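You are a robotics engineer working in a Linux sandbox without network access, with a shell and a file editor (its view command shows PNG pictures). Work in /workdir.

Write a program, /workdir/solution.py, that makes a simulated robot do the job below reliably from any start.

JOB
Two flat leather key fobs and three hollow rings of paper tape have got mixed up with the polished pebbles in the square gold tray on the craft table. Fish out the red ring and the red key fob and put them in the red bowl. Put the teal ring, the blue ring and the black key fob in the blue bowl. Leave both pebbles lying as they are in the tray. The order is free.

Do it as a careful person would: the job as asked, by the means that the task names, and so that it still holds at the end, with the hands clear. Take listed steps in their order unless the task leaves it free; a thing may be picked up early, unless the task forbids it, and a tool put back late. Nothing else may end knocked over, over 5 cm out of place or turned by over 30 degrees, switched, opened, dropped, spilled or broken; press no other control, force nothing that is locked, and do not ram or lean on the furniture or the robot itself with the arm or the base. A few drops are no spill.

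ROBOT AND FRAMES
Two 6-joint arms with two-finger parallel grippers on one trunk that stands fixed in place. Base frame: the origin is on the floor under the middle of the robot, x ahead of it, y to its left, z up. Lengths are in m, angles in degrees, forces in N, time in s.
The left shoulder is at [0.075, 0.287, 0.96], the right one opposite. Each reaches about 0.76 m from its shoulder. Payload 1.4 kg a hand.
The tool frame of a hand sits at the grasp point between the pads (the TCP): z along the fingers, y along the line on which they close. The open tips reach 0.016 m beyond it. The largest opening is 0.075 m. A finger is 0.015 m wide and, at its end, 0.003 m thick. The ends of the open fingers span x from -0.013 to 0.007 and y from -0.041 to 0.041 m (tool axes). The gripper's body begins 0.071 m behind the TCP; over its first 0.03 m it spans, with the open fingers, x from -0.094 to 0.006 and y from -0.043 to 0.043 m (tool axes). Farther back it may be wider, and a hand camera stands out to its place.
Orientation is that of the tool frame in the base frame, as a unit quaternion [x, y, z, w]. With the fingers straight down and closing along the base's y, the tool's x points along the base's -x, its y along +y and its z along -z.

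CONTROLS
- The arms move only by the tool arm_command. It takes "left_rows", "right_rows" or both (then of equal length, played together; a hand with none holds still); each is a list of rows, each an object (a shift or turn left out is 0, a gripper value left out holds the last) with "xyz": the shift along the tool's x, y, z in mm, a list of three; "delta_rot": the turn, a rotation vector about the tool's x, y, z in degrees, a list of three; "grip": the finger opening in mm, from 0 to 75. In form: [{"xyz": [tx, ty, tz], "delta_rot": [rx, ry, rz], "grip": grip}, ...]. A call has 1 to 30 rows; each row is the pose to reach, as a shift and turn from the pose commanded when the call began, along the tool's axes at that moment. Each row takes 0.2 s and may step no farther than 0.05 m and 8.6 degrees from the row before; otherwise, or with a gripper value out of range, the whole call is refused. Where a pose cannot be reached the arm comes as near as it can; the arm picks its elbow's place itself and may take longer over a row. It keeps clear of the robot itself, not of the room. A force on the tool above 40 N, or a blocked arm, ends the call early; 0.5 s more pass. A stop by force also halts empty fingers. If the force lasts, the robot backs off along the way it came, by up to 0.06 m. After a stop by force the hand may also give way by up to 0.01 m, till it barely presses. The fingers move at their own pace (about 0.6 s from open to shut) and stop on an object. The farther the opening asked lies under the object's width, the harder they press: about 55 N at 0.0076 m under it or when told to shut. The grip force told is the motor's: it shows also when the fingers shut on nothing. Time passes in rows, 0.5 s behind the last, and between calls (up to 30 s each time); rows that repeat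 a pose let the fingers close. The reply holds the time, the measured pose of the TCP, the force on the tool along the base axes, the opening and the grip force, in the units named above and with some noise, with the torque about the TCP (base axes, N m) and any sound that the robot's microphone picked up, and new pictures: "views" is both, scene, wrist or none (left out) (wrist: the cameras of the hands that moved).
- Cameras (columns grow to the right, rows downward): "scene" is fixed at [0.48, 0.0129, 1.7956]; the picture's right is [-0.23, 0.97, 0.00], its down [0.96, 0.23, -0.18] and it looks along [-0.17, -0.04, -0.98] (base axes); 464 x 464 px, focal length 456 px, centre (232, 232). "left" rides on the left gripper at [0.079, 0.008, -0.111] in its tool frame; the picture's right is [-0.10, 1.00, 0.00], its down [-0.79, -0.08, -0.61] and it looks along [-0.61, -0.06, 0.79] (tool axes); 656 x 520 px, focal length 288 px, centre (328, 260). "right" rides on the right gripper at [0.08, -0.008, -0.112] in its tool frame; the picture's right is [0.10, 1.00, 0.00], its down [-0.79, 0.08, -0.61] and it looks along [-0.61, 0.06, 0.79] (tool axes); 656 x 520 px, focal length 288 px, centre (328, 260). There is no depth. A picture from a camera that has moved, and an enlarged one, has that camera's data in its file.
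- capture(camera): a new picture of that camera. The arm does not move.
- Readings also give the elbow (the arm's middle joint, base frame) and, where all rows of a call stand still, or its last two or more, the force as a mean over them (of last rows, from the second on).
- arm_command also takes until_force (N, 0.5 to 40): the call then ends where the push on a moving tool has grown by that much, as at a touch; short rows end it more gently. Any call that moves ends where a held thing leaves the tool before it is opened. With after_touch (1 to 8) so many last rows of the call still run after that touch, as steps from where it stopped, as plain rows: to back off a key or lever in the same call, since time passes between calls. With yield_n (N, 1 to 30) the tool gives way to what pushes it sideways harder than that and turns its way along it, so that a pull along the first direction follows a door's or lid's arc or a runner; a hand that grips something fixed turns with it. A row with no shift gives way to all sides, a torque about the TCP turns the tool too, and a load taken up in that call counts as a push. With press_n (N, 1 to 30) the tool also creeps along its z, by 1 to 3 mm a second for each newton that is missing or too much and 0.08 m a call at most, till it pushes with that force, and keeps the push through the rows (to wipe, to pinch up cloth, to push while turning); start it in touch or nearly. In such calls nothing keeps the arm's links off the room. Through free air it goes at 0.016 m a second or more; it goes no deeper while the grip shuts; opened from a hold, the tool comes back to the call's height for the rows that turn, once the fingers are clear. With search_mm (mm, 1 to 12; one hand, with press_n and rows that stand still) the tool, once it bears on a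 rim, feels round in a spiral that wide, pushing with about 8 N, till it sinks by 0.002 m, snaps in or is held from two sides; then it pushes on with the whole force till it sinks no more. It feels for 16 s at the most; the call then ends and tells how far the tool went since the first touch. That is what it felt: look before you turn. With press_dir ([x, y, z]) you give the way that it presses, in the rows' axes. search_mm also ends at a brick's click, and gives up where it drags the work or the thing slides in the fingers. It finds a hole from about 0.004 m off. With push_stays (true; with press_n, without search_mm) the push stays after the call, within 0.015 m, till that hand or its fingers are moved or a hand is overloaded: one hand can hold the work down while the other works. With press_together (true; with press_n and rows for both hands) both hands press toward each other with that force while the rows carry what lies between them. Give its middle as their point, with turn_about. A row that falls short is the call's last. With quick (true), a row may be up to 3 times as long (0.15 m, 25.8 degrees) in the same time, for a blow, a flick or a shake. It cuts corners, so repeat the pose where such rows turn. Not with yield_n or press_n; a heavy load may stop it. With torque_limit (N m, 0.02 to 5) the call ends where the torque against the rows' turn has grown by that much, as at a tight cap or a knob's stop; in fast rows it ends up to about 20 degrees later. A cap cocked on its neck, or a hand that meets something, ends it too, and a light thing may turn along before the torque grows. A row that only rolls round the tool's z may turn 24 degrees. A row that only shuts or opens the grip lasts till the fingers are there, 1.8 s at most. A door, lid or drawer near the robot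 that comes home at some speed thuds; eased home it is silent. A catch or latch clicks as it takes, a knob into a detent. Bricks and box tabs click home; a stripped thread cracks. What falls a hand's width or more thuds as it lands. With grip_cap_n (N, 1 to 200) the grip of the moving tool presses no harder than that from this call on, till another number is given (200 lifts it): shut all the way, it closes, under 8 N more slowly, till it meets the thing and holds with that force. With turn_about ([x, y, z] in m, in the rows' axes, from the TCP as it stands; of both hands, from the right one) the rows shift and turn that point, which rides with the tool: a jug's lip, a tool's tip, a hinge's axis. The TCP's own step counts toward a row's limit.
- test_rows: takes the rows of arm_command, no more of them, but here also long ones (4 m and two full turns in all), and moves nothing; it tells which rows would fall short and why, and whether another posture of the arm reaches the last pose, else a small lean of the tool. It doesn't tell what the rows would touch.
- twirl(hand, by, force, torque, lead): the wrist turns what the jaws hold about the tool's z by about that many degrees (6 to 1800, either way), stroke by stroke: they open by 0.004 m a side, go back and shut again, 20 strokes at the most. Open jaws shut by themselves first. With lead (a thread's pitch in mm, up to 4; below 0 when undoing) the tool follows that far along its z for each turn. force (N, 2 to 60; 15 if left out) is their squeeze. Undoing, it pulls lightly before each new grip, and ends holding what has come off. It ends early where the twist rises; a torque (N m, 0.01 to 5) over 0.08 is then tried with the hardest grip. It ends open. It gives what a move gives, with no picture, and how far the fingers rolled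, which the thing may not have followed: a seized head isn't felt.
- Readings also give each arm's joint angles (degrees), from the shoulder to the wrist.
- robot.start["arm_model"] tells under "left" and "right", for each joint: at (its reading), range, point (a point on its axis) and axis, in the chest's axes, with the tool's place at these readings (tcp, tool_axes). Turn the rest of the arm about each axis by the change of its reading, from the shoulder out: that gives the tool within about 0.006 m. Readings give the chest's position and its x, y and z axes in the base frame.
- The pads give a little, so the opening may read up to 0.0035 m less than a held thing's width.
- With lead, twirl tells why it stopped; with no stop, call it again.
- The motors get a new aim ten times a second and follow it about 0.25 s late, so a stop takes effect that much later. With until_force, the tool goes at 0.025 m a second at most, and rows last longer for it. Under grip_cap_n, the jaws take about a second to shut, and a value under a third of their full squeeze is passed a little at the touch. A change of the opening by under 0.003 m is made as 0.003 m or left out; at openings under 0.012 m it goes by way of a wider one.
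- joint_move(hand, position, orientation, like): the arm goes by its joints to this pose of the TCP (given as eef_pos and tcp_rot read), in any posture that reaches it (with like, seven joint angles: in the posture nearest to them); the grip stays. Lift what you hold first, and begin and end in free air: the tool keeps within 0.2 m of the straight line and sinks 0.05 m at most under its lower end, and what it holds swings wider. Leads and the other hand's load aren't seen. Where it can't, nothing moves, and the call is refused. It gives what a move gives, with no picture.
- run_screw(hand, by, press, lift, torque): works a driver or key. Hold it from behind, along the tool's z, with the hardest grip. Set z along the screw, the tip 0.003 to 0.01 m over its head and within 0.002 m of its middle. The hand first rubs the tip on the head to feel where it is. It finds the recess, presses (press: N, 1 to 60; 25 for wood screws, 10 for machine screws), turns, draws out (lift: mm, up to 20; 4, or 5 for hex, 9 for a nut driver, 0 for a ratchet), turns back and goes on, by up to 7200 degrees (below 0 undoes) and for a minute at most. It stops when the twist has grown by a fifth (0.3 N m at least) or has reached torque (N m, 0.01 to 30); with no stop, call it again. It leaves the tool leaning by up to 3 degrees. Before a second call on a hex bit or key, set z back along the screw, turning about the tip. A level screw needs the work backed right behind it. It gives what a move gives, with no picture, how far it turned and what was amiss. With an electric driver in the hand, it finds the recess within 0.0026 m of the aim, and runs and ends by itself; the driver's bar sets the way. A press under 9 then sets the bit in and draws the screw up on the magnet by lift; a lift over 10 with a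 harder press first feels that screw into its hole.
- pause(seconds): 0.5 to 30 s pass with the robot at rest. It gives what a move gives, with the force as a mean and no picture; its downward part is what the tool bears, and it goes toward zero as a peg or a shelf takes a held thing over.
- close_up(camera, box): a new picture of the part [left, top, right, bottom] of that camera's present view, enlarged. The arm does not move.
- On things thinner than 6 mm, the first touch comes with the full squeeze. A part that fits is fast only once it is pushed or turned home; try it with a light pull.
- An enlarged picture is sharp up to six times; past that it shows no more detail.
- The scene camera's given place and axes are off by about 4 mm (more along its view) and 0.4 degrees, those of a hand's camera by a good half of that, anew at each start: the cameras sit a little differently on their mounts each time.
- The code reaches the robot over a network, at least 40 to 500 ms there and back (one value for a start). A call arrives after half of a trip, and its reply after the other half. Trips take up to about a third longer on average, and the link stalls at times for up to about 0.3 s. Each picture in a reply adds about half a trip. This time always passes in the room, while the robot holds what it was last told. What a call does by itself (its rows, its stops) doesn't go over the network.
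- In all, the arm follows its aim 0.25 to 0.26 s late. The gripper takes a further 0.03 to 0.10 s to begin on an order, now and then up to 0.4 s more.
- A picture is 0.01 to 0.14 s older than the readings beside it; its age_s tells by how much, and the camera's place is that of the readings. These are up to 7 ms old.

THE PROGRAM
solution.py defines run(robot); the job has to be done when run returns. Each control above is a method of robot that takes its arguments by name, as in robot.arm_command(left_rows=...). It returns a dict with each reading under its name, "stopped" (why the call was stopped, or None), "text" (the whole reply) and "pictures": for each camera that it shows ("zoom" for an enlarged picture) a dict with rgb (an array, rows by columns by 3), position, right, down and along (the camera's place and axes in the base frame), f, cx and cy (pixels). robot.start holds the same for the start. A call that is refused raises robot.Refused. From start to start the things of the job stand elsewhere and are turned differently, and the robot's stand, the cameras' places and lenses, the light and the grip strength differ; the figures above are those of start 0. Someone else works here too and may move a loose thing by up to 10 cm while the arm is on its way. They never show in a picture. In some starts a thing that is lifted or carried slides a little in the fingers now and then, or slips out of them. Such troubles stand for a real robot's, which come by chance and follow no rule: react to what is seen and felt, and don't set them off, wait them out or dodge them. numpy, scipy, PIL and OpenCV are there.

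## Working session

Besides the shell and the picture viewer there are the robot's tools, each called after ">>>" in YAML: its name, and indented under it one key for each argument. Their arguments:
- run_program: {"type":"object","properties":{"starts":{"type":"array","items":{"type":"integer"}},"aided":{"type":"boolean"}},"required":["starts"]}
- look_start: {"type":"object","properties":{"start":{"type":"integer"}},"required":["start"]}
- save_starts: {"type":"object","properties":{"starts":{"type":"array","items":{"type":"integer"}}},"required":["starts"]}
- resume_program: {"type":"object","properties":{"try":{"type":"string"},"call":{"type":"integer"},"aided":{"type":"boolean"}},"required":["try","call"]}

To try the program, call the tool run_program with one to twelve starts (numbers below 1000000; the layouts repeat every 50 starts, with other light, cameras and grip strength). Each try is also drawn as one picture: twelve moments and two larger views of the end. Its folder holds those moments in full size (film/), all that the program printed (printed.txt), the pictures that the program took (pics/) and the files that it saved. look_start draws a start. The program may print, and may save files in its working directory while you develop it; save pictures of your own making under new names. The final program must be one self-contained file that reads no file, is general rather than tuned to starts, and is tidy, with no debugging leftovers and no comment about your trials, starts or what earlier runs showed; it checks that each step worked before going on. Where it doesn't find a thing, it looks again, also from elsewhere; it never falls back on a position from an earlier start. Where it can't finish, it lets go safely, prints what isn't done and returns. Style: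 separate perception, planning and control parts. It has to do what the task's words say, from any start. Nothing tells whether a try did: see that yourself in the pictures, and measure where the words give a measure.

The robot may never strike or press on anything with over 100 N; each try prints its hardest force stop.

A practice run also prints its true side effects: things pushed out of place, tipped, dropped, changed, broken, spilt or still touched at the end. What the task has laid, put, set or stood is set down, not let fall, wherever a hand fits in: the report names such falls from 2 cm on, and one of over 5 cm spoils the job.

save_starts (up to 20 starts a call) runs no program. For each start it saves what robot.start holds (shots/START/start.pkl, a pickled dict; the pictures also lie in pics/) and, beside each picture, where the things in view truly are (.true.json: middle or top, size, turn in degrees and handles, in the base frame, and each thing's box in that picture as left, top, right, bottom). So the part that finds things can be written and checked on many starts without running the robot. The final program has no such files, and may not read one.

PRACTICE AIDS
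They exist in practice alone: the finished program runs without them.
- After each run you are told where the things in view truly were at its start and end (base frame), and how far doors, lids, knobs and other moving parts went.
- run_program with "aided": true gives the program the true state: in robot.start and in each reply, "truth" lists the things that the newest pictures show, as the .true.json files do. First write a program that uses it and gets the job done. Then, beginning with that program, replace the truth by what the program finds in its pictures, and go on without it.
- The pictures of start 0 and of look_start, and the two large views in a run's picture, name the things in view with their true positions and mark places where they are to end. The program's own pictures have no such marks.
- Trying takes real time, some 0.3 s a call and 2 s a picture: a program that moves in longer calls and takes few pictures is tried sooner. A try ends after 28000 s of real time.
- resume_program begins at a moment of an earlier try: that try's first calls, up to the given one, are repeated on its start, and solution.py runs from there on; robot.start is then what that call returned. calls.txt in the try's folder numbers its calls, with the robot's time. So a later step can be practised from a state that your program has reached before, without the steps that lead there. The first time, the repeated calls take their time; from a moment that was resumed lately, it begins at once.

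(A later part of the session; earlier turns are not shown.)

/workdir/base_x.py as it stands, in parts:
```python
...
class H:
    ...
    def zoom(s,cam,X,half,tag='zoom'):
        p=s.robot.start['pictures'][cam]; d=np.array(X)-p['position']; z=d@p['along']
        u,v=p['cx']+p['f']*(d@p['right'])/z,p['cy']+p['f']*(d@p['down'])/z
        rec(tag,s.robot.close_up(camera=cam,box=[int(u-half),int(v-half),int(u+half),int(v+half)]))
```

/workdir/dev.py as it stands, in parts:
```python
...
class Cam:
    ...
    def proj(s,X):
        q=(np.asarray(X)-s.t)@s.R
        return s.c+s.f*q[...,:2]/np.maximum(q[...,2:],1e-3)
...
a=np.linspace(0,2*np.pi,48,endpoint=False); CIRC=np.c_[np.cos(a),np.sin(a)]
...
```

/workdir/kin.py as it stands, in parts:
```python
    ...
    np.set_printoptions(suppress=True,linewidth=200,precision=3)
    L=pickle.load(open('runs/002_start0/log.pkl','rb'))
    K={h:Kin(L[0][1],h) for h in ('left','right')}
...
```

>>> run_program:
  starts: [0]
  aided: true

```text
start 0: the program ran to its end; ended at 101 s after 64 calls; force stops 0; side effects: none; picture: runs/003_start0/film.png
truly, at the start (base frame, m): paper tape roll middle [0.475, -0.05, 0.812], turned 90.0 degrees; cat bowl middle [0.359, -0.287, 0.82], turned -4.0 degrees; paper tape roll middle [0.475, 0.055, 0.812], turned 90.0 degrees; cat bowl middle [0.494, 0.244, 0.82], turned 0.0 degrees; paper tape roll middle [0.36, 0.0, 0.812], turned 90.0 degrees; leather key fob middle [0.405, 0.065, 0.806], turned -180.0 degrees; leather key fob middle [0.405, -0.065, 0.806], turned -180.0 degrees; gold tray middle [0.425, 0.0, 0.822], turned 90.0 degrees; polished pebble middle [0.44, 0.002, 0.813], turned 180.0 degrees; polished pebble middle [0.515, 0.003,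 0.813], turned 90.0 degrees; resin pendant mould middle [0.62, 0.06, 0.808], turned 90.0 degrees; felt flower middle [0.61, -0.19, 0.804], turned 90.0 degrees; resin pendant mould middle [0.62, -0.01, 0.808], turned 90.0 degrees
truly, at the end (base frame, m): paper tape roll middle [0.486, -0.058, 0.812], turned 90.0 degrees; cat bowl middle [0.359, -0.287, 0.82], turned -4.0 degrees; paper tape roll middle [0.485, 0.047, 0.812], turned 90.0 degrees; cat bowl middle [0.494, 0.244, 0.82], turned 0.0 degrees; paper tape roll middle [0.371, -0.009, 0.812], turned 90.0 degrees; leather key fob middle [0.415, 0.057, 0.806], turned -180.0 degrees; leather key fob middle [0.416, -0.073, 0.806], turned -180.0 degrees; gold tray middle [0.436, -0.008, 0.822], turned 90.0 degrees; polished pebble middle [0.451, -0.006, 0.813], turned -180.0 degrees; polished pebble middle [0.526, -0.005, 0.813], turned 90.0 degrees; resin pendant mould middle [0.62, 0.06, 0.808], turned 90.0 degrees; resin pendant mould middle [0.62, -0.01, 0.808], turned 90.0 degrees; wooden heart plaque middle [0.645, 0.22, 0.804], turned 90.0 degrees; wooden star plaque middle [0.636, -0.11, 0.804], turned 90.0 degrees; badge blank middle [0.63, 0.32, 0.802], turned 90.0 degrees; felt flower middle [0.61, -0.19, 0.804], turned 90.0 degrees
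3] gap 0.0502 0.1 None {}
down30 left t 78.5 cmd [0.35  0.075 0.818] err [ 2.2 -2.9  4.7] rot [-0.44 -0.26  0.01] F [0.7, -0.4, 2.1] gap 0.0502 0.0 None {}
down30 left t 79.8 cmd [0.35  0.075 0.814] err [ 2.6 -3.2  8.4] rot [-0.59 -0.48 -0.13] F [-1.1, 1.6, 4.7] gap 0.0502 0.2 None {}
down30 left t 81.1 cmd [0.35  0.075 0.81 ] err [ 3.6 -4.  12.2] rot [-0.67 -0.68 -0.01] F [-1.6, 2.3, 8.3] gap 0.0502 0.1 None {}
down30 left t 82.4 cmd [0.35  0.075 0.806] err [ 8.6 -7.7 15.6] rot [-1.71 -1.87 -0.07] F [-2.0, 1.1, 8.0] gap 0.0502 0.0 None {}
down30 left t 83.9 cmd [0.35  0.075 0.802] err [ 8.8 -7.8 19.3] rot [-1.75 -2.01 -0.09] F [-2.7, 2.7, 11.9] gap 0.0498 0.0 None {}
down30 left t 85.2 cmd [0.35  0.075 0.798] err [ 13.6 -11.4  23.1] rot [-2.68 -3.23 -0.12] F [-2.8, 2.1, 15.0] gap 0.0502 0.0 None {}
up left t 86.7 cmd [0.35  0.075 0.803] err [ 13.4 -11.7  18.6] rot [-2.68 -3.23 -0.12] F [-2.3, 2.0, 8.3] gap 0.0502 0.1 None {}
up left t 88.0 cmd [0.35  0.075 0.808] err [ 13.4 -11.4  13.7] rot [-2.68 -3.23 -0.12] F [-0.5, 0.5, 4.0] gap 0.0502 0.1 None {}
up left t 89.3 cmd [0.35  0.075 0.813] err [ 13.2 -11.2   9.1] rot [-2.65 -3.12 -0.13] F [0.2, 0.2, 0.9] gap 0.0502 0.1 None {}
up left t 90.6 cmd [0.35  0.075 0.818] err [10.8 -9.3  4.4] rot [-2.14 -2.51 -0.03] F [1.4, -2.1, -0.8] gap 0.0502 0.3 None {}
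up left t 92.2 cmd [0.35  0.075 0.87 ] err [-1.3  0.3 -6. ] rot [ 0.31  0.63 -0.1 ] F [0.0, 1.1, -2.3] gap 0.0502 0.1 None {}
low left t 93.7 cmd [0.35  0.075 0.84 ] err [ 1.1 -2.1  3.6] rot [-0.42 -0.26 -0.09] F [1.3, -0.5, 1.7] gap 0.0502 0.1 None {}
until left t 96.2 cmd [0.35  0.075 0.79 ] err [ 2.5 -2.5 33. ] rot [-0.47 -0.36  0.02] F [1.5, -0.9, 0.6] gap 0.0502 0.1 stopped in row 8 (left hand): the force on the tool changed by as much as was asked; the commanded pose now lies on the row's line, as far along as the tool got {'stopped in row 8 (left hand)': "the force on the tool changed by as much as was asked; the commanded pose now lies on the row's line, as far along as the tool got"}
still left t 97.6 cmd [0.3525 0.0725 0.823 ] err [-0.3 -0.2  0.1] rot [ 0.03 -0.01 -0.11] F [2.6, -2.3, 0.4] gap 0.0502 0.0 None {'left_mean force': [1.36, -1.03, -0.32], 'right_mean force': [-0.24, 0.19, -0.38]}
up left t 99.0 cmd [0.3525 0.0725 0.843 ] err [-5.1  4.3 -6.1] rot [ 0.79  1.   -0.12] F [-2.3, 1.9, -2.0] gap 0.0502 0.0 None {}
up left t 100.5 cmd [0.3525 0.0725 0.893 ] err [-4.8  3.7 -6.5] rot [ 0.82  0.99 -0.23] F [0.4, -0.2, -1.1] gap 0.0502 0.0 None {}
```

```bash
cd /workdir; cut -c1-170 runs/003_start0/printed.txt | head -48; python3 -c "
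import glob
from PIL import Image
f=sorted(glob.glob('runs/003_start0/pics/*zoom.png')); print(f)
g=sorted(glob.glob('runs/003_start0/pics/*left.png'))[1:]; print(g)
W=Image.new('RGB',(656*3,464+520*2))
for i,n in enumerate(f[:4]): W.paste(Image.open(n),(464*i,0))
for i,n in enumerate(g[:3]+[f[4],g[5],g[-1]]): W.paste(Image.open(n),(656*(i%3),464+520*(i//3)))
W.save('view/a.png')
"
```

```text
park left t 2.7 cmd [0.28 0.36 1.  ] err [-2.5  2.   1.1] rot [0.34 0.34 0.11] F [-3.1, -1.5, -2.5] gap 0.0749 0.0 None {}
park right t 5.6 cmd [ 0.28 -0.36  1.  ] err [-4.2 -1.6  0.8] rot [-0.46  0.34 -0.11] F [-2.8, 1.9, -1.3] gap 0.0749 0.0 None {}
fwd left t 10.5 cmd [0.55 0.1  1.1 ] err [-4.1  0.4 -1.8] rot [ 0.12  0.58 -0.15] F [-2.5, 1.4, -0.3] gap 0.0749 0.2 None {}
side left t 14.2 cmd [0.55 0.1  1.1 ] err [-0.6  1.4  5. ] rot [-0.67 -0.11  0.08] F [3.4, -1.3, 0.6] gap 0.0 42.5 None {}
fwd left t 19.1 cmd [0.55 0.1  1.1 ] err [ 0.7 -0.2 -8. ] rot [ 0.39  0.7  -0.08] F [1.4, -1.5, -1.4] gap 0.0505 0.0 None {}
bowl left t 22.8 cmd [0.45 0.24 0.92] err [-1.4 -0.5  2.6] rot [ 0.06 -0.28 -0.34] F [-7.2, 1.2, -3.1] gap 0.0749 0.2 None {}
bowl left t 24.6 cmd [0.494 0.244 0.88 ] err [-0.8 -1.8  1.6] rot [ 0.1  -0.44  0.12] F [-7.8, 0.4, -1.1] gap 0.0749 0.1 None {}
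bowl left t 26.7 cmd [0.4   0.244 0.88 ] err [ 2.3 -0.3 -0.8] rot [-0.08  0.56 -0.51] F [4.3, 0.3, 0.3] gap 0.0749 0.1 None {}
over left t 29.4 cmd [0.35  0.075 0.9  ] err [-0.8  2.8  4. ] rot [ 0.04 -0.72  0.34] F [-3.4, 3.2, -0.2] gap 0.0502 0.0 None {}
lean left t 30.8 cmd [0.345 0.075 0.87 ] err [1.2 1.4 5.4] rot [-0.15 -0.55  0.09] F [2.4, -1.5, 1.8] gap 0.0502 0.1 None {}
low left t 32.3 cmd [0.345 0.075 0.83 ] err [ 2.5 -0.1  4.9] rot [-0.21 -0.77  0.09] F [-0.6, 0.5, 1.8] gap 0.0502 0.0 None {}
down0 left t 33.8 cmd [0.345 0.075 0.826] err [ 2.4 -0.1  4.9] rot [-0.18 -0.66 -0.02] F [0.1, 0.5, 1.3] gap 0.0502 0.1 None {}
down0 left t 35.0 cmd [0.345 0.075 0.822] err [ 2.5 -0.2  4.4] rot [-0.18 -0.66 -0.02] F [0.5, 0.3, 1.3] gap 0.0502 0.1 None {}
down0 left t 36.3 cmd [0.345 0.075 0.818] err [ 3.1 -0.3  5. ] rot [-0.21 -0.77 -0.02] F [-1.4, 0.2, 1.9] gap 0.0502 0.0 None {}
down0 left t 37.6 cmd [0.345 0.075 0.814] err [ 3.6 -0.4  6.9] rot [-0.32 -0.75 -0.02] F [-2.1, 1.6, 2.5] gap 0.0502 0.0 None {}
down0 left t 38.9 cmd [0.345 0.075 0.81 ] err [ 3.5 -0.7 10.7] rot [-0.35 -0.86 -0.02] F [1.1, 0.0, 4.6] gap 0.0498 0.0 None {}
down0 left t 40.3 cmd [0.345 0.075 0.806] err [ 3.5 -0.7 14.4] rot [-0.35 -0.86 -0.02] F [1.1, -0.9, 7.0] gap 0.0498 0.0 None {}
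down0 left t 41.7 cmd [0.345 0.075 0.802] err [ 3.2 -1.  18.2] rot [-0.35 -0.86 -0.13] F [2.1, 0.1, 8.4] gap 0.0498 0.0 None {}
down0 left t 43.0 cmd [0.345 0.075 0.798] err [ 3.2 -1.  22. ] rot [-0.46 -0.83 -0.13] F [2.0, -0.5, 11.7] gap 0.0498 0.2 None {}
up left t 44.5 cmd [0.345 0.075 0.803] err [ 3.2 -1.  17.2] rot [-0.46 -0.83 -0.13] F [1.0, -0.7, 9.0] gap 0.0498 0.0 None {}
up left t 45.8 cmd [0.345 0.075 0.808] err [ 3.2 -1.  12.5] rot [-0.46 -0.83 -0.13] F [1.6, -0.1, 6.8] gap 0.0498 0.1 None {}
up left t 47.2 cmd [0.345 0.075 0.813] err [ 3.3 -0.9  7.8] rot [-0.46 -0.83 -0.13] F [0.7, 0.4, 3.1] gap 0.0502 0.0 None {}
up left t 48.5 cmd [0.345 0.075 0.818] err [ 3.1 -0.7  3.1] rot [-0.43 -0.72 -0.13] F [0.8, 0.3, 1.5] gap 0.0502 0.0 None {}
up left t 50.0 cmd [0.345 0.075 0.87 ] err [ 0.2  2.1 -3.4] rot [ 0.48  0.46 -0.13] F [1.3, -0.1, -1.2] gap 0.0502 0.1 None {}
lean left t 51.8 cmd [0.345 0.075 0.87 ] err [ 0.5  0.6 -1.9] rot [ 0.37  0.5  -0.14] F [2.1, -1.6, -1.4] gap 0.0502 0.2 None {}
low left t 53.3 cmd [0.345 0.075 0.83 ] err [ 1.1 -1.5  3.9] rot [-0.36 -0.38 -0.08] F [-1.5, 1.8, 1.8] gap 0.0502 0.1 None {}
down15 left t 54.7 cmd [0.345 0.075 0.826] err [ 1.5 -1.7  4.2] rot [-0.38 -0.49 -0.08] F [-0.6, -0.5, 1.3] gap 0.0502 0.2 None {}
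down15 left t 56.0 cmd [0.345 0.075 0.822] err [ 1.8 -1.6  3.5] rot [-0.36 -0.38 -0.08] F [-1.4, 0.2, 0.6] gap 0.0502 0.0 None {}
down15 left t 57.3 cmd [0.345 0.075 0.818] err [ 2.1 -1.4  4.3] rot [-0.38 -0.49 -0.08] F [0.5, 1.4, 2.8] gap 0.0502 0.0 None {}
down15 left t 58.6 cmd [0.345 0.075 0.814] err [ 1.9 -1.6  8.1] rot [-0.38 -0.49 -0.08] F [-1.5, 1.3, 5.0] gap 0.0502 0.2 None {}
down15 left t 59.9 cmd [0.345 0.075 0.81 ] err [ 2.1 -1.5 11.9] rot [-0.38 -0.49 -0.08] F [0.5, -0.4, 7.5] gap 0.0498 0.1 None {}
down15 left t 61.3 cmd [0.345 0.075 0.806] err [ 2.1 -1.6 15.4] rot [-0.48 -0.46 -0.2 ] F [0.4, 0.2, 9.2] gap 0.0498 0.0 None {}
down15 left t 62.8 cmd [0.345 0.075 0.802] err [ 2.1 -1.7 19.1] rot [-0.56 -0.32 -0.22] F [-0.2, 0.1, 11.9] gap 0.0498 0.0 None {}
down15 left t 64.0 cmd [0.345 0.075 0.798] err [ 1.9 -2.2 23. ] rot [-0.69 -0.42 -0.37] F [-0.7, 0.4, 13.9] gap 0.0498 0.1 None {}
up left t 65.6 cmd [0.345 0.075 0.803] err [ 2.1 -2.1 18.3] rot [-0.8  -0.39 -0.38] F [-0.1, 0.9, 11.2] gap 0.0498 0.1 None {}
up left t 66.9 cmd [0.345 0.075 0.808] err [ 2.3 -1.9 13.4] rot [-0.8  -0.39 -0.38] F [-1.0, 0.9, 7.6] gap 0.0498 0.1 None {}
up left t 68.2 cmd [0.345 0.075 0.813] err [ 2.1 -2.1  8.7] rot [-0.8  -0.39 -0.38] F [-0.5, 0.4, 5.2] gap 0.0502 0.0 None {}
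up left t 69.5 cmd [0.345 0.075 0.818] err [ 2.2 -2.2  4. ] rot [-0.8  -0.39 -0.38] F [0.0, 0.8, 1.9] gap 0.0502 0.1 None {}
up left t 71.0 cmd [0.345 0.075 0.87 ] err [-1.9  0.8 -5.8] rot [ 0.12  0.8  -0.41] F [1.5, 0.0, -2.2] gap 0.0502 0.1 None {}
lean left t 72.7 cmd [0.35  0.075 0.87 ] err [ 1.  -0.5 -3.2] rot [0.16 0.59 0.02] F [4.0, -2.3, -1.2] gap 0.0502 0.1 None {}
low left t 74.2 cmd [0.35  0.075 0.83 ] err [ 0.8 -1.9  5.2] rot [-0.42 -0.26 -0.09] F [-0.4, 2.1, 2.0] gap 0.0502 0.1 None {}
down30 left t 75.8 cmd [0.35  0.075 0.826] err [ 2.1 -2.8  4.9] rot [-0.44 -0.37 -0.08] F [0.1, 0.7, 2.3] gap 0.0502 0.0 None {}
down30 left t 77.2 cmd [0.35  0.075 0.822] err [ 1.5 -2.   4. ] rot [-0.34 -0.28  0.04] F [1.4, 0.0, 1.3] gap 0.0502 0.1 None {}
down30 left t 78.5 cmd [0.35  0.075 0.818] err [ 2.2 -2.9  4.7] rot [-0.44 -0.26  0.01] F [0.7, -0.4, 2.1] gap 0.0502 0.0 None {}
down30 left t 79.8 cmd [0.35  0.075 0.814] err [ 2.6 -3.2  8.4] rot [-0.59 -0.48 -0.13] F [-1.1, 1.6, 4.7] gap 0.0502 0.2 None {}
down30 left t 81.1 cmd [0.35  0.075 0.81 ] err [ 3.6 -4.  12.2] rot [-0.67 -0.68 -0.01] F [-1.6, 2.3, 8.3] gap 0.0502 0.1 None {}
down30 left t 82.4 cmd [0.35  0.075 0.806] err [ 8.6 -7.7 15.6] rot [-1.71 -1.87 -0.07] F [-2.0, 1.1, 8.0] gap 0.0502 0.0 None {}
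down30 left t 83.9 cmd [0.35  0.075 0.802] err [ 8.8 -7.8 19.3] rot [-1.75 -2.01 -0.09] F [-2.7, 2.7, 11.9] gap 0.0498 0.0 None {}
['runs/003_start0/pics/004_zoom.png', 'runs/003_start0/pics/005_zoom.png', 'runs/003_start0/pics/009_zoom.png', 'runs/003_start0/pics/010_zoom.png', 'runs/003_start0/pics/012_zoom.png']
['runs/003_start0/pics/014_left.png', 'runs/003_start0/pics/015_left.png', 'runs/003_start0/pics/017_left.png', 'runs/003_start0/pics/021_left.png', 'runs/003_start0/pics/028_left.png', 'runs/003_start0/pics/031_left.png', 'runs/003_start0/pics/039_left.png', 'runs/003_start0/pics/047_left.png', 'runs/003_start0/pics/049_left.png', 'runs/003_start0/pics/058_left.png', 'runs/003_start0/pics/066_left.png', 'runs/003_start0/pics/068_left.png', 'runs/003_start0/pics/077_left.png']
```

View /workdir/view/a.png

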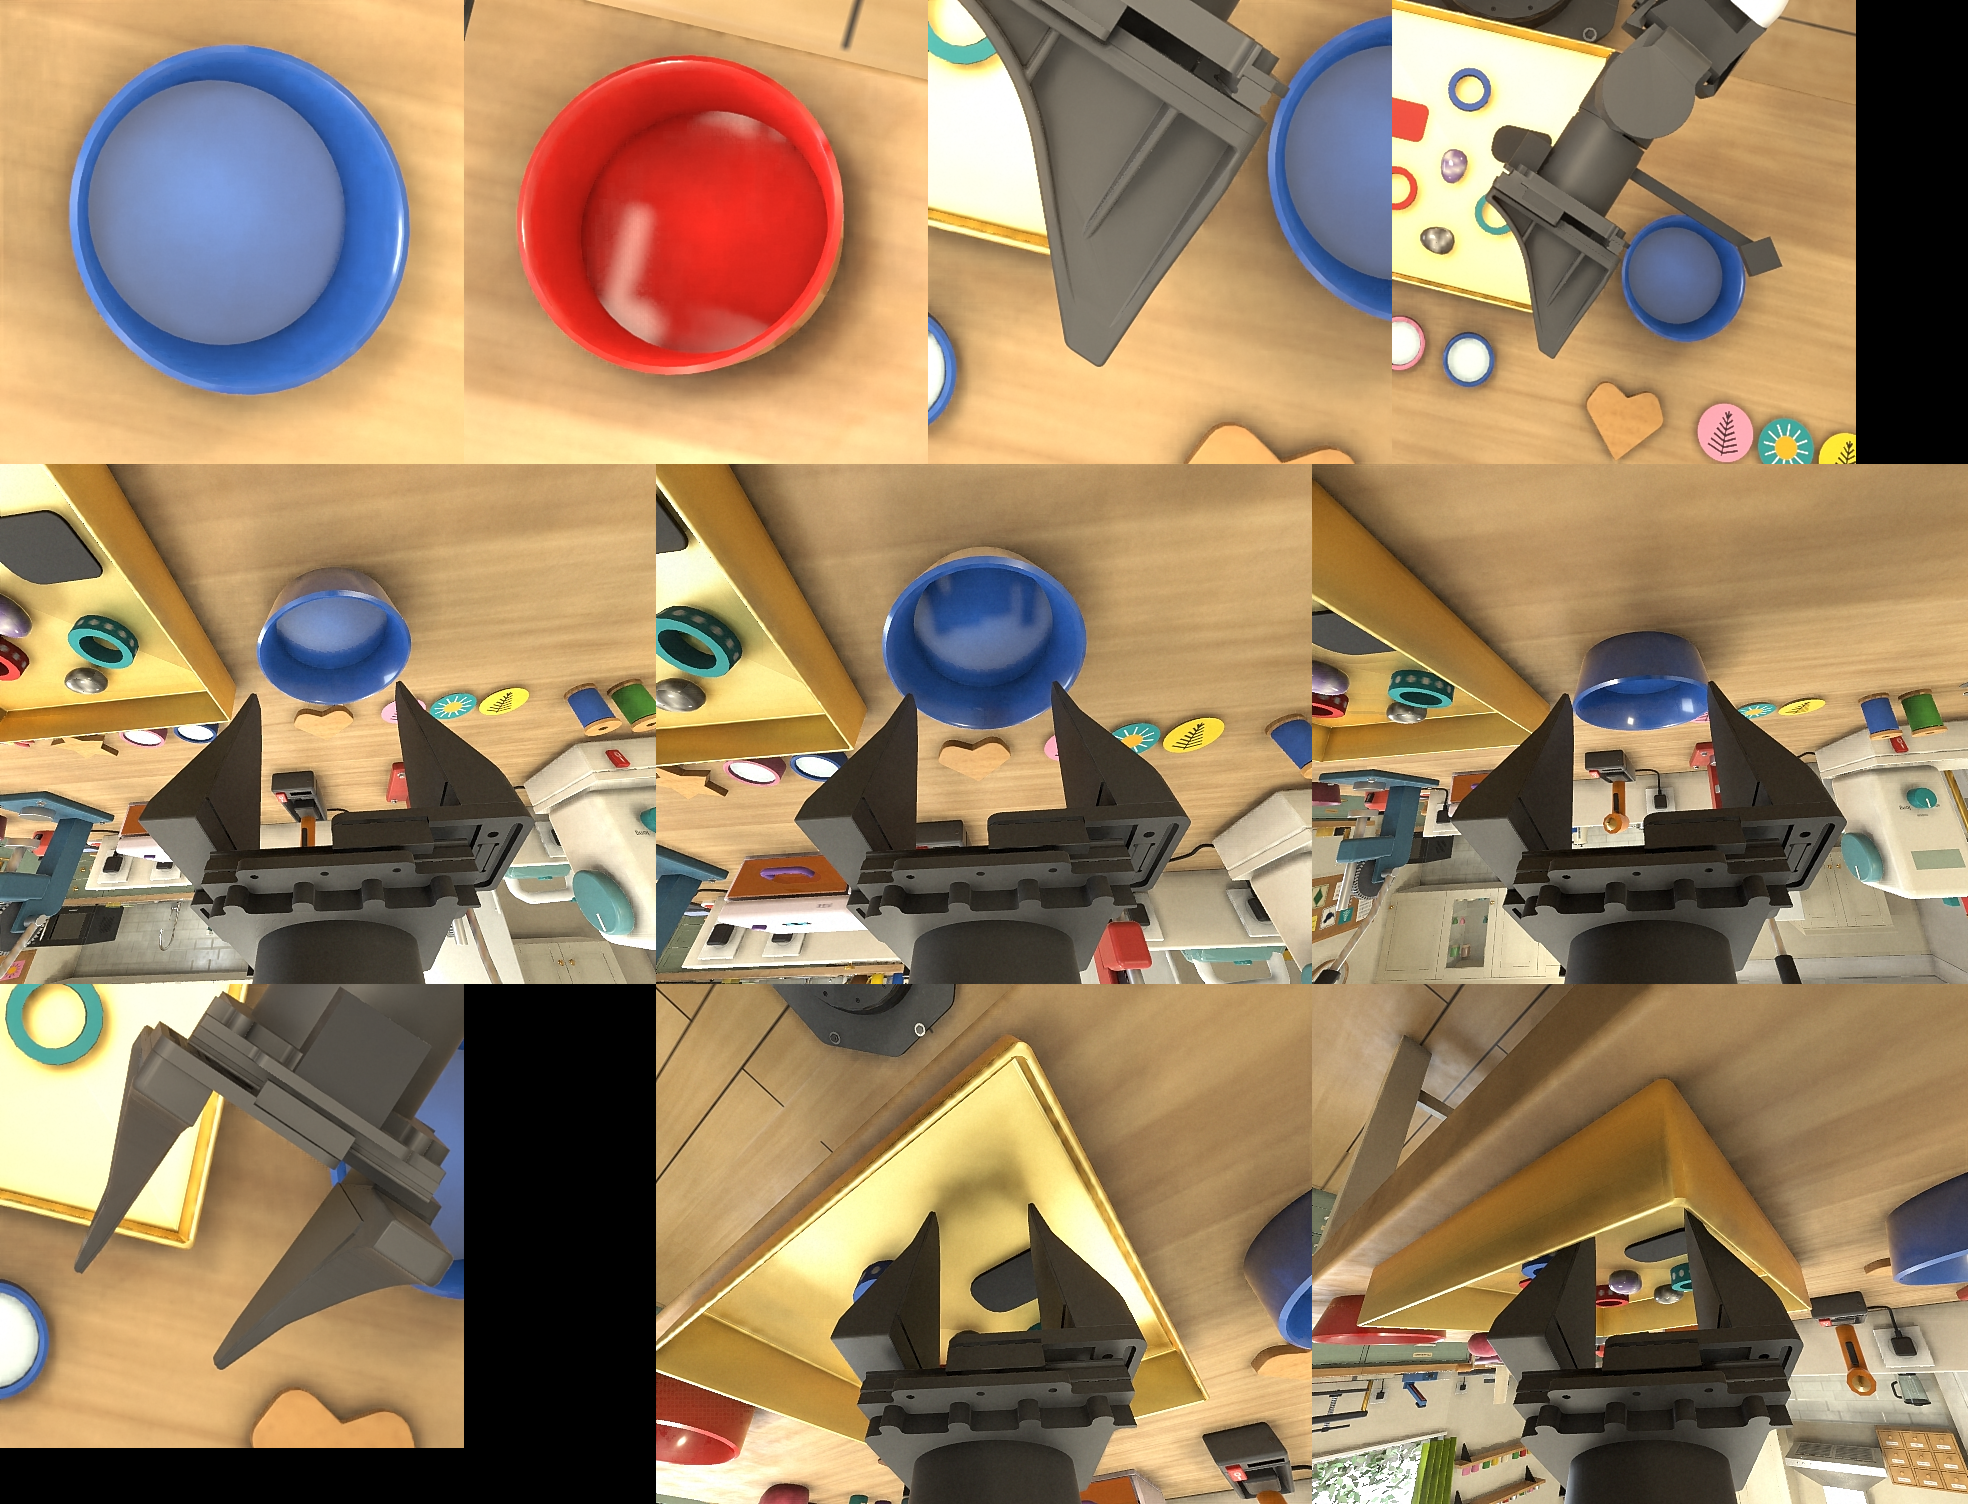

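```bash
cd /workdir; cat > shape2.py <<'EOF'
from dev import *
L=pickle.load(open('runs/003_start0/log.pkl','rb'))
def grid(cam,o,ax,ay,xs,ys):
    X=o+xs[None,:,None]*ax+ys[:,None,None]*ay; u=cam.proj(X).astype(np.float32)
    im=cv2.remap(cam.rgb,u[...,0],u[...,1],cv2.INTER_CUBIC).copy()
    for i,x in enumerate(xs):
        if round(x*1e4)%100==0: im[::3,i]=(0,255,0); cv2.putText(im,'%d'%round(x*1e3),(i,12),0,.35,(0,0,0))
    for i,y in enumerate(ys):
        if round(y*1e4)%100==0: im[i,::3]=(0,255,0); cv2.putText(im,'%d'%round(y*1e3),(0,i),0,.35,(0,0,0))
    return im
ims=[];last=None
for tag,r in L:
    if 'clock' in r: last=r
    if 'zoom' in r['pictures']:
        cam=Cam(r['pictures']['zoom']); p=np.array(last['left_eef_pos']); R=Rot.from_quat(last['left_tcp_rot']).as_matrix()
        xs=np.arange(-500,200)*2e-4; ys=np.arange(-550,150)*2e-4
        if tag=='side' and len(ims)==2: ims.append(grid(cam,p,R[:,0],R[:,2],xs,ys))
        if tag=='front': ims.append(grid(cam,p,R[:,1],R[:,2],xs+.03,ys))
        if tag=='bowlz' and not ims:
            g=np.arange(-350,350)*2e-4
            for z in (.84,.807): ims.append(grid(cam,np.array([.494-.0062,.244-.002,z]),np.eye(3)[1],np.eye(3)[0],g,g))
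cv2.imwrite('view/a.png',np.vstack([np.hstack(ims[:2]),np.hstack(ims[2:4])])[...,::-1])
L=pickle.load(open('runs/002_start0/log.pkl','rb'))
z=[r['pictures']['zoom'] for t,r in L if t=='zoom'][1:]
cv2.imwrite('view/b.png',np.hstack([cv2.resize(p['rgb'][130:300,x:x+110],None,fx=4,fy=4,interpolation=cv2.INTER_CUBIC) for p in z for x in (70,480)])[...,::-1])
EOF
python3 shape2.py
```

```text
(no output)
```

View /workdir/view/a.png

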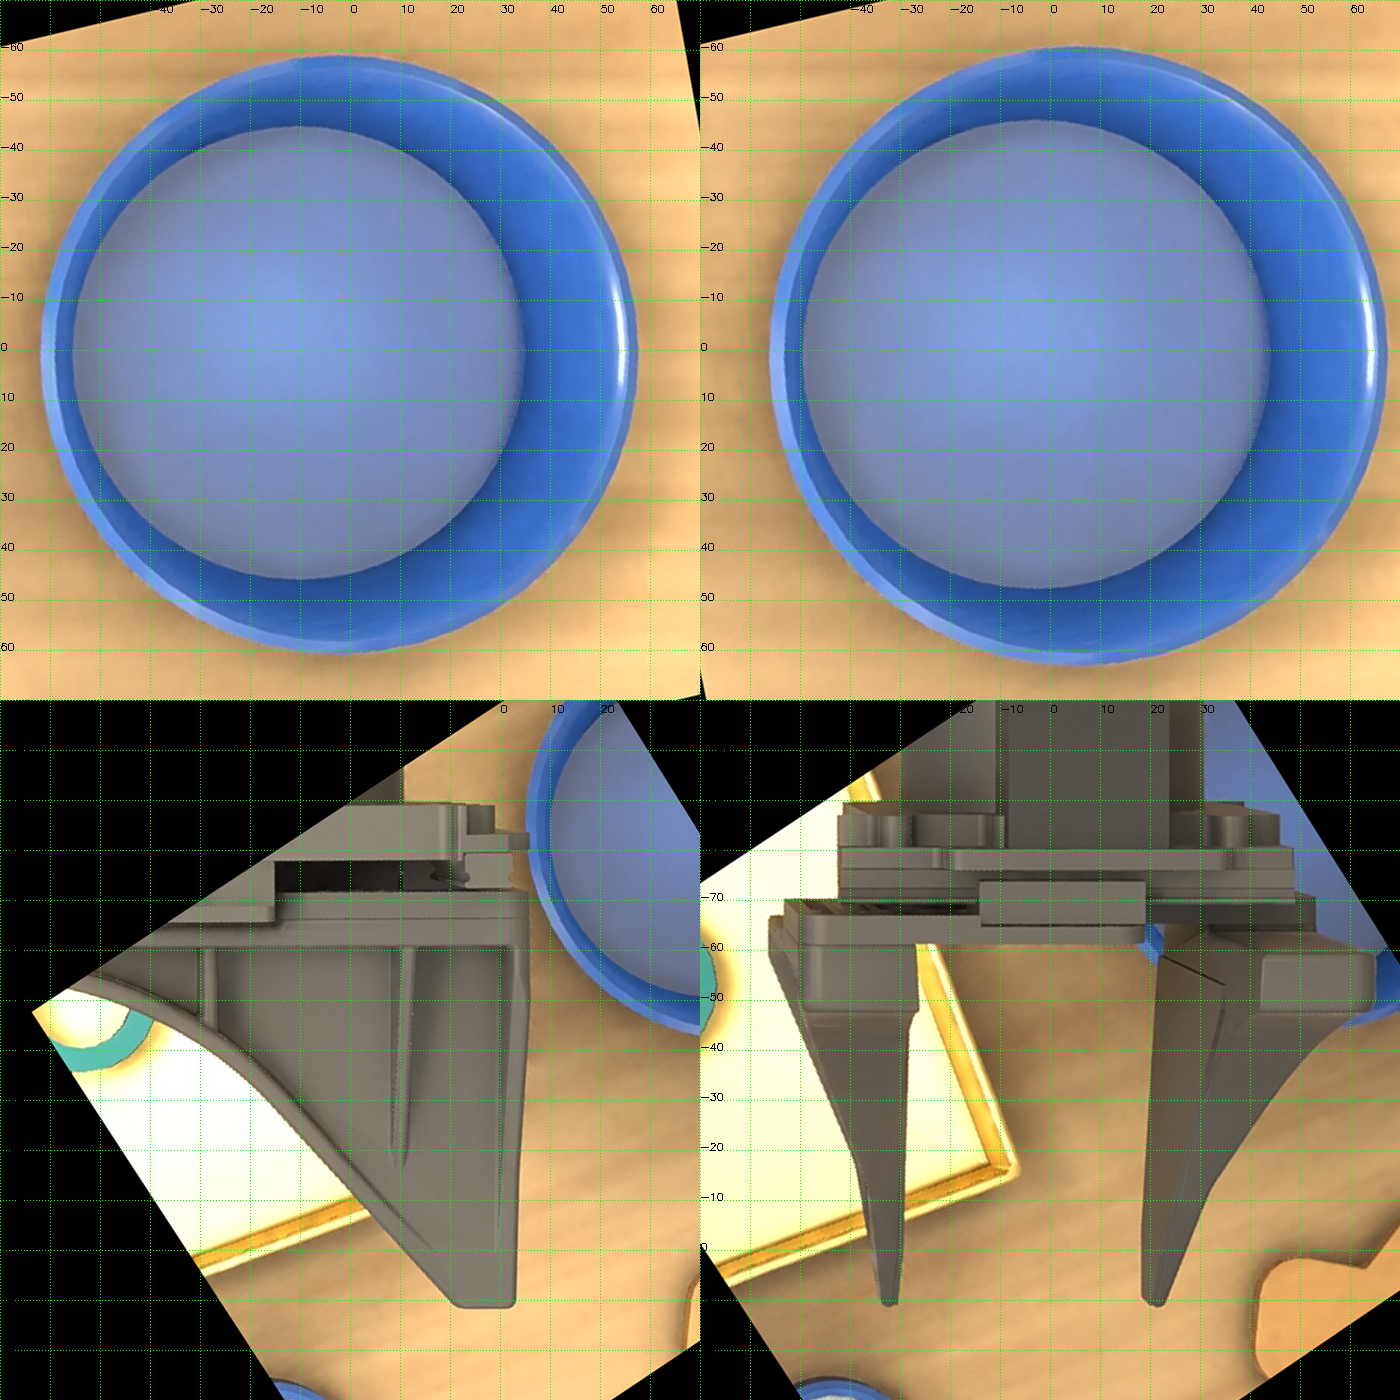

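View /workdir/view/b.png

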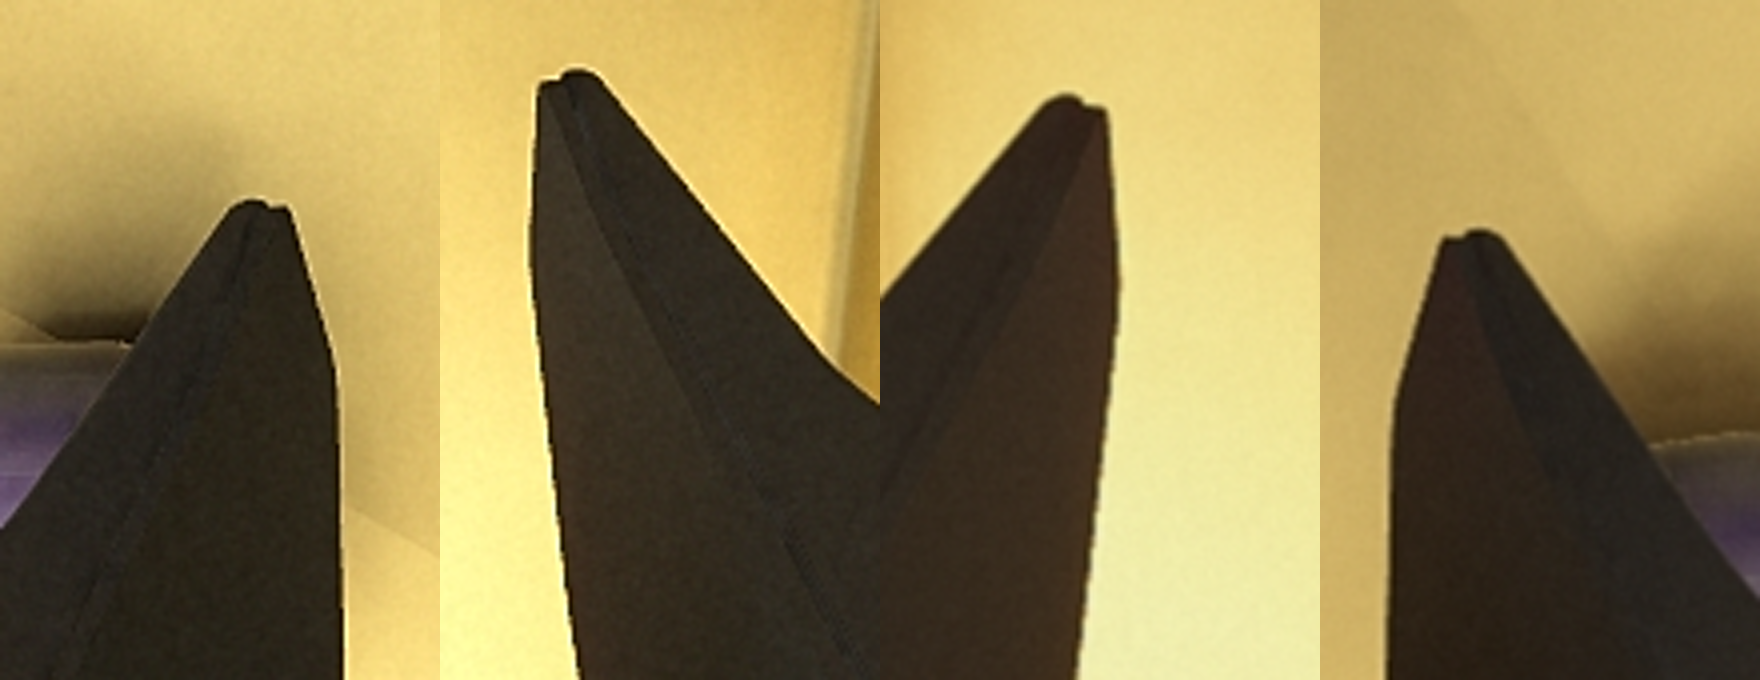

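```bash
cd /workdir; cat > fingerfit.py <<'EOF'
from dev import *
np.set_printoptions(suppress=True,linewidth=200)
S=[]  # (group, cam in tool frame, gap)
def add(g,r,h,pic):
    cam=Cam(pic); p=np.array(r[h+'_eef_pos']); R=Rot.from_quat(r[h+'_tcp_rot']).as_matrix()
    cam.t=(cam.t-p)@R; cam.R=R.T@cam.R; S.append((g,cam,r[h+'_finger_gap']))
for i in range(20):
    s=pickle.load(open(f'shots/{i}/start.pkl','rb'))
    for j,h in enumerate(('left','right')): add(2*i+j,s,h,s['pictures'][h])
for run in ('002','003'):
    for tag,r in pickle.load(open(f'runs/{run}_start0/log.pkl','rb'))[1:]:
        if 'clock' in r: last=r
        for j,h in enumerate(('left','right')):
            if h in r['pictures'] and r[h+'_finger_gap']>.02 and 'down' not in tag: add(j,r,h,r['pictures'][h])
V0=np.array([[7.5,6.6,-4],[7,3,15.8],[6.8,0,15.5],[-4.5,0,15.8],[-18,.3,1]])
NS=(8,3,5,8)
def model(V,gap):
    P=[];T=[]
    for sg in (1,-1):
        W=(V/1000+[0,gap/2,0])*[1,sg,1]
        for a,b,n in zip(W,W[1:],NS):
            k=(np.arange(n)+1)/(n+1); P.append(a+k[:,None]*(b-a)); T.append(np.tile(-sg*(b-a)/np.linalg.norm(b-a),(n,1)))
    return np.vstack(P),np.vstack(T)
def srch(cam,img,P,T,reach):
    u=cam.proj(P); t=cam.proj(P+1e-4*T)-u; n=np.c_[t[:,1],-t[:,0]]; n/=np.linalg.norm(n,axis=1)[:,None]
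    s=np.arange(-reach-2,reach+2.01,.5); q=(u[:,None]+s[None,:,None]*n[:,None]).astype(np.float32)
    prof=cv2.remap(img,q[...,0],q[...,1],cv2.INTER_LINEAR)
    g=ni.gaussian_filter1d(prof,1.5,axis=1,order=1)[:,3:-3]; s=s[3:-3]
    k=np.clip(g.argmax(1),1,len(s)-2); i=np.arange(len(k)); a,b,c=g[i,k-1],g[i,k],g[i,k+1]
    ok=(b>6)&(b>=a)&(b>=c); off=s[k]+.25*(a-c)/np.minimum(a-2*b+c,-1e-6)
    return u+off[:,None]*n,n,ok
x=np.zeros(15+120)
for reach in (12,8,4,3,2):
    M=[]
    for g,cam,gap in S:
        img=cam.rgb[...,0].astype(np.float32); P,T=model(V0+x[:15].reshape(5,3),gap)
        M.append(srch(cam,img,P-x[15+3*g:18+3*g]/1000,T,reach))
    def res(x):
        out=[]
        for (g,cam,gap),(q,n,ok) in zip(S,M):
            P,T=model(V0+x[:15].reshape(5,3),gap); out.append(((cam.proj(P-x[15+3*g:18+3*g]/1000)-q)*n).sum(1)[ok])
        pr=x[:15].copy(); pr[3]*=30; pr[5]*=30
        return np.r_[np.concatenate(out),pr*.5,x[15:]*.03]
    r=least_squares(res,x,loss='soft_l1',f_scale=.3,max_nfev=8); x=r.x
    print(reach,np.median(abs(r.fun[:-135])),len(r.fun),len(S)*48)
print((V0+x[:15].reshape(5,3)).round(2))
D=x[15:].reshape(-1,3); print(D.round(1)[:6]); print('mean',D.mean(0),'sd',D.std(0)); print(D[::2].mean(0),D[1::2].mean(0))
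al=np.array([-.61,0,.79]); print('along',(D@al).round(1))
EOF
time python3 fingerfit.py
```

```text
12 0.5660036878638589 2749 2832
8 0.15793625753951096 2790 2832
4 0.13210671018080083 2765 2832
3 0.12864775690578253 2752 2832
2 0.1242147009869419 2685 2832
[[  6.78   6.16  -4.07]
 [  7.     2.44  15.8 ]
 [  6.02   0.13  15.92]
 [ -3.74  -0.06  15.52]
 [-17.6    0.03   0.64]]
[[ 6.3  0.7 -7.2]
 [ 1.8  0.6  2.8]
 [ 0.5 -2.3  1.2]
 [-1.7  0.1  2.8]
 [ 0.8 -0.9 -0.5]
 [ 1.9 -1.3 -3.1]]
mean [ 1.069883   -0.02705228  0.49863591] sd [2.32749725 1.35977815 2.65769497]
[0.96265097 0.05427159 0.19136853] [ 1.17711503 -0.10837614  0.80590328]
along [-9.5  1.1  0.6  3.2 -0.9 -3.6  0.5 -0.3 -0.5  0.6 -2.4  0.8 -1.1  2.4 -0.2  5.8  4.   5.9 -2.  -5.3  0.2  3.1 -0.3 -3.5  1.7 -1.5 -0.3 -0.2  4.3 -1.6  0.9 -3.1  0.3 -4.3  0.2  6.  -4.4 -6.6  0.2
 -0.5]
real	0m38.600s
user	0m41.564s
sys	0m0.340s
```

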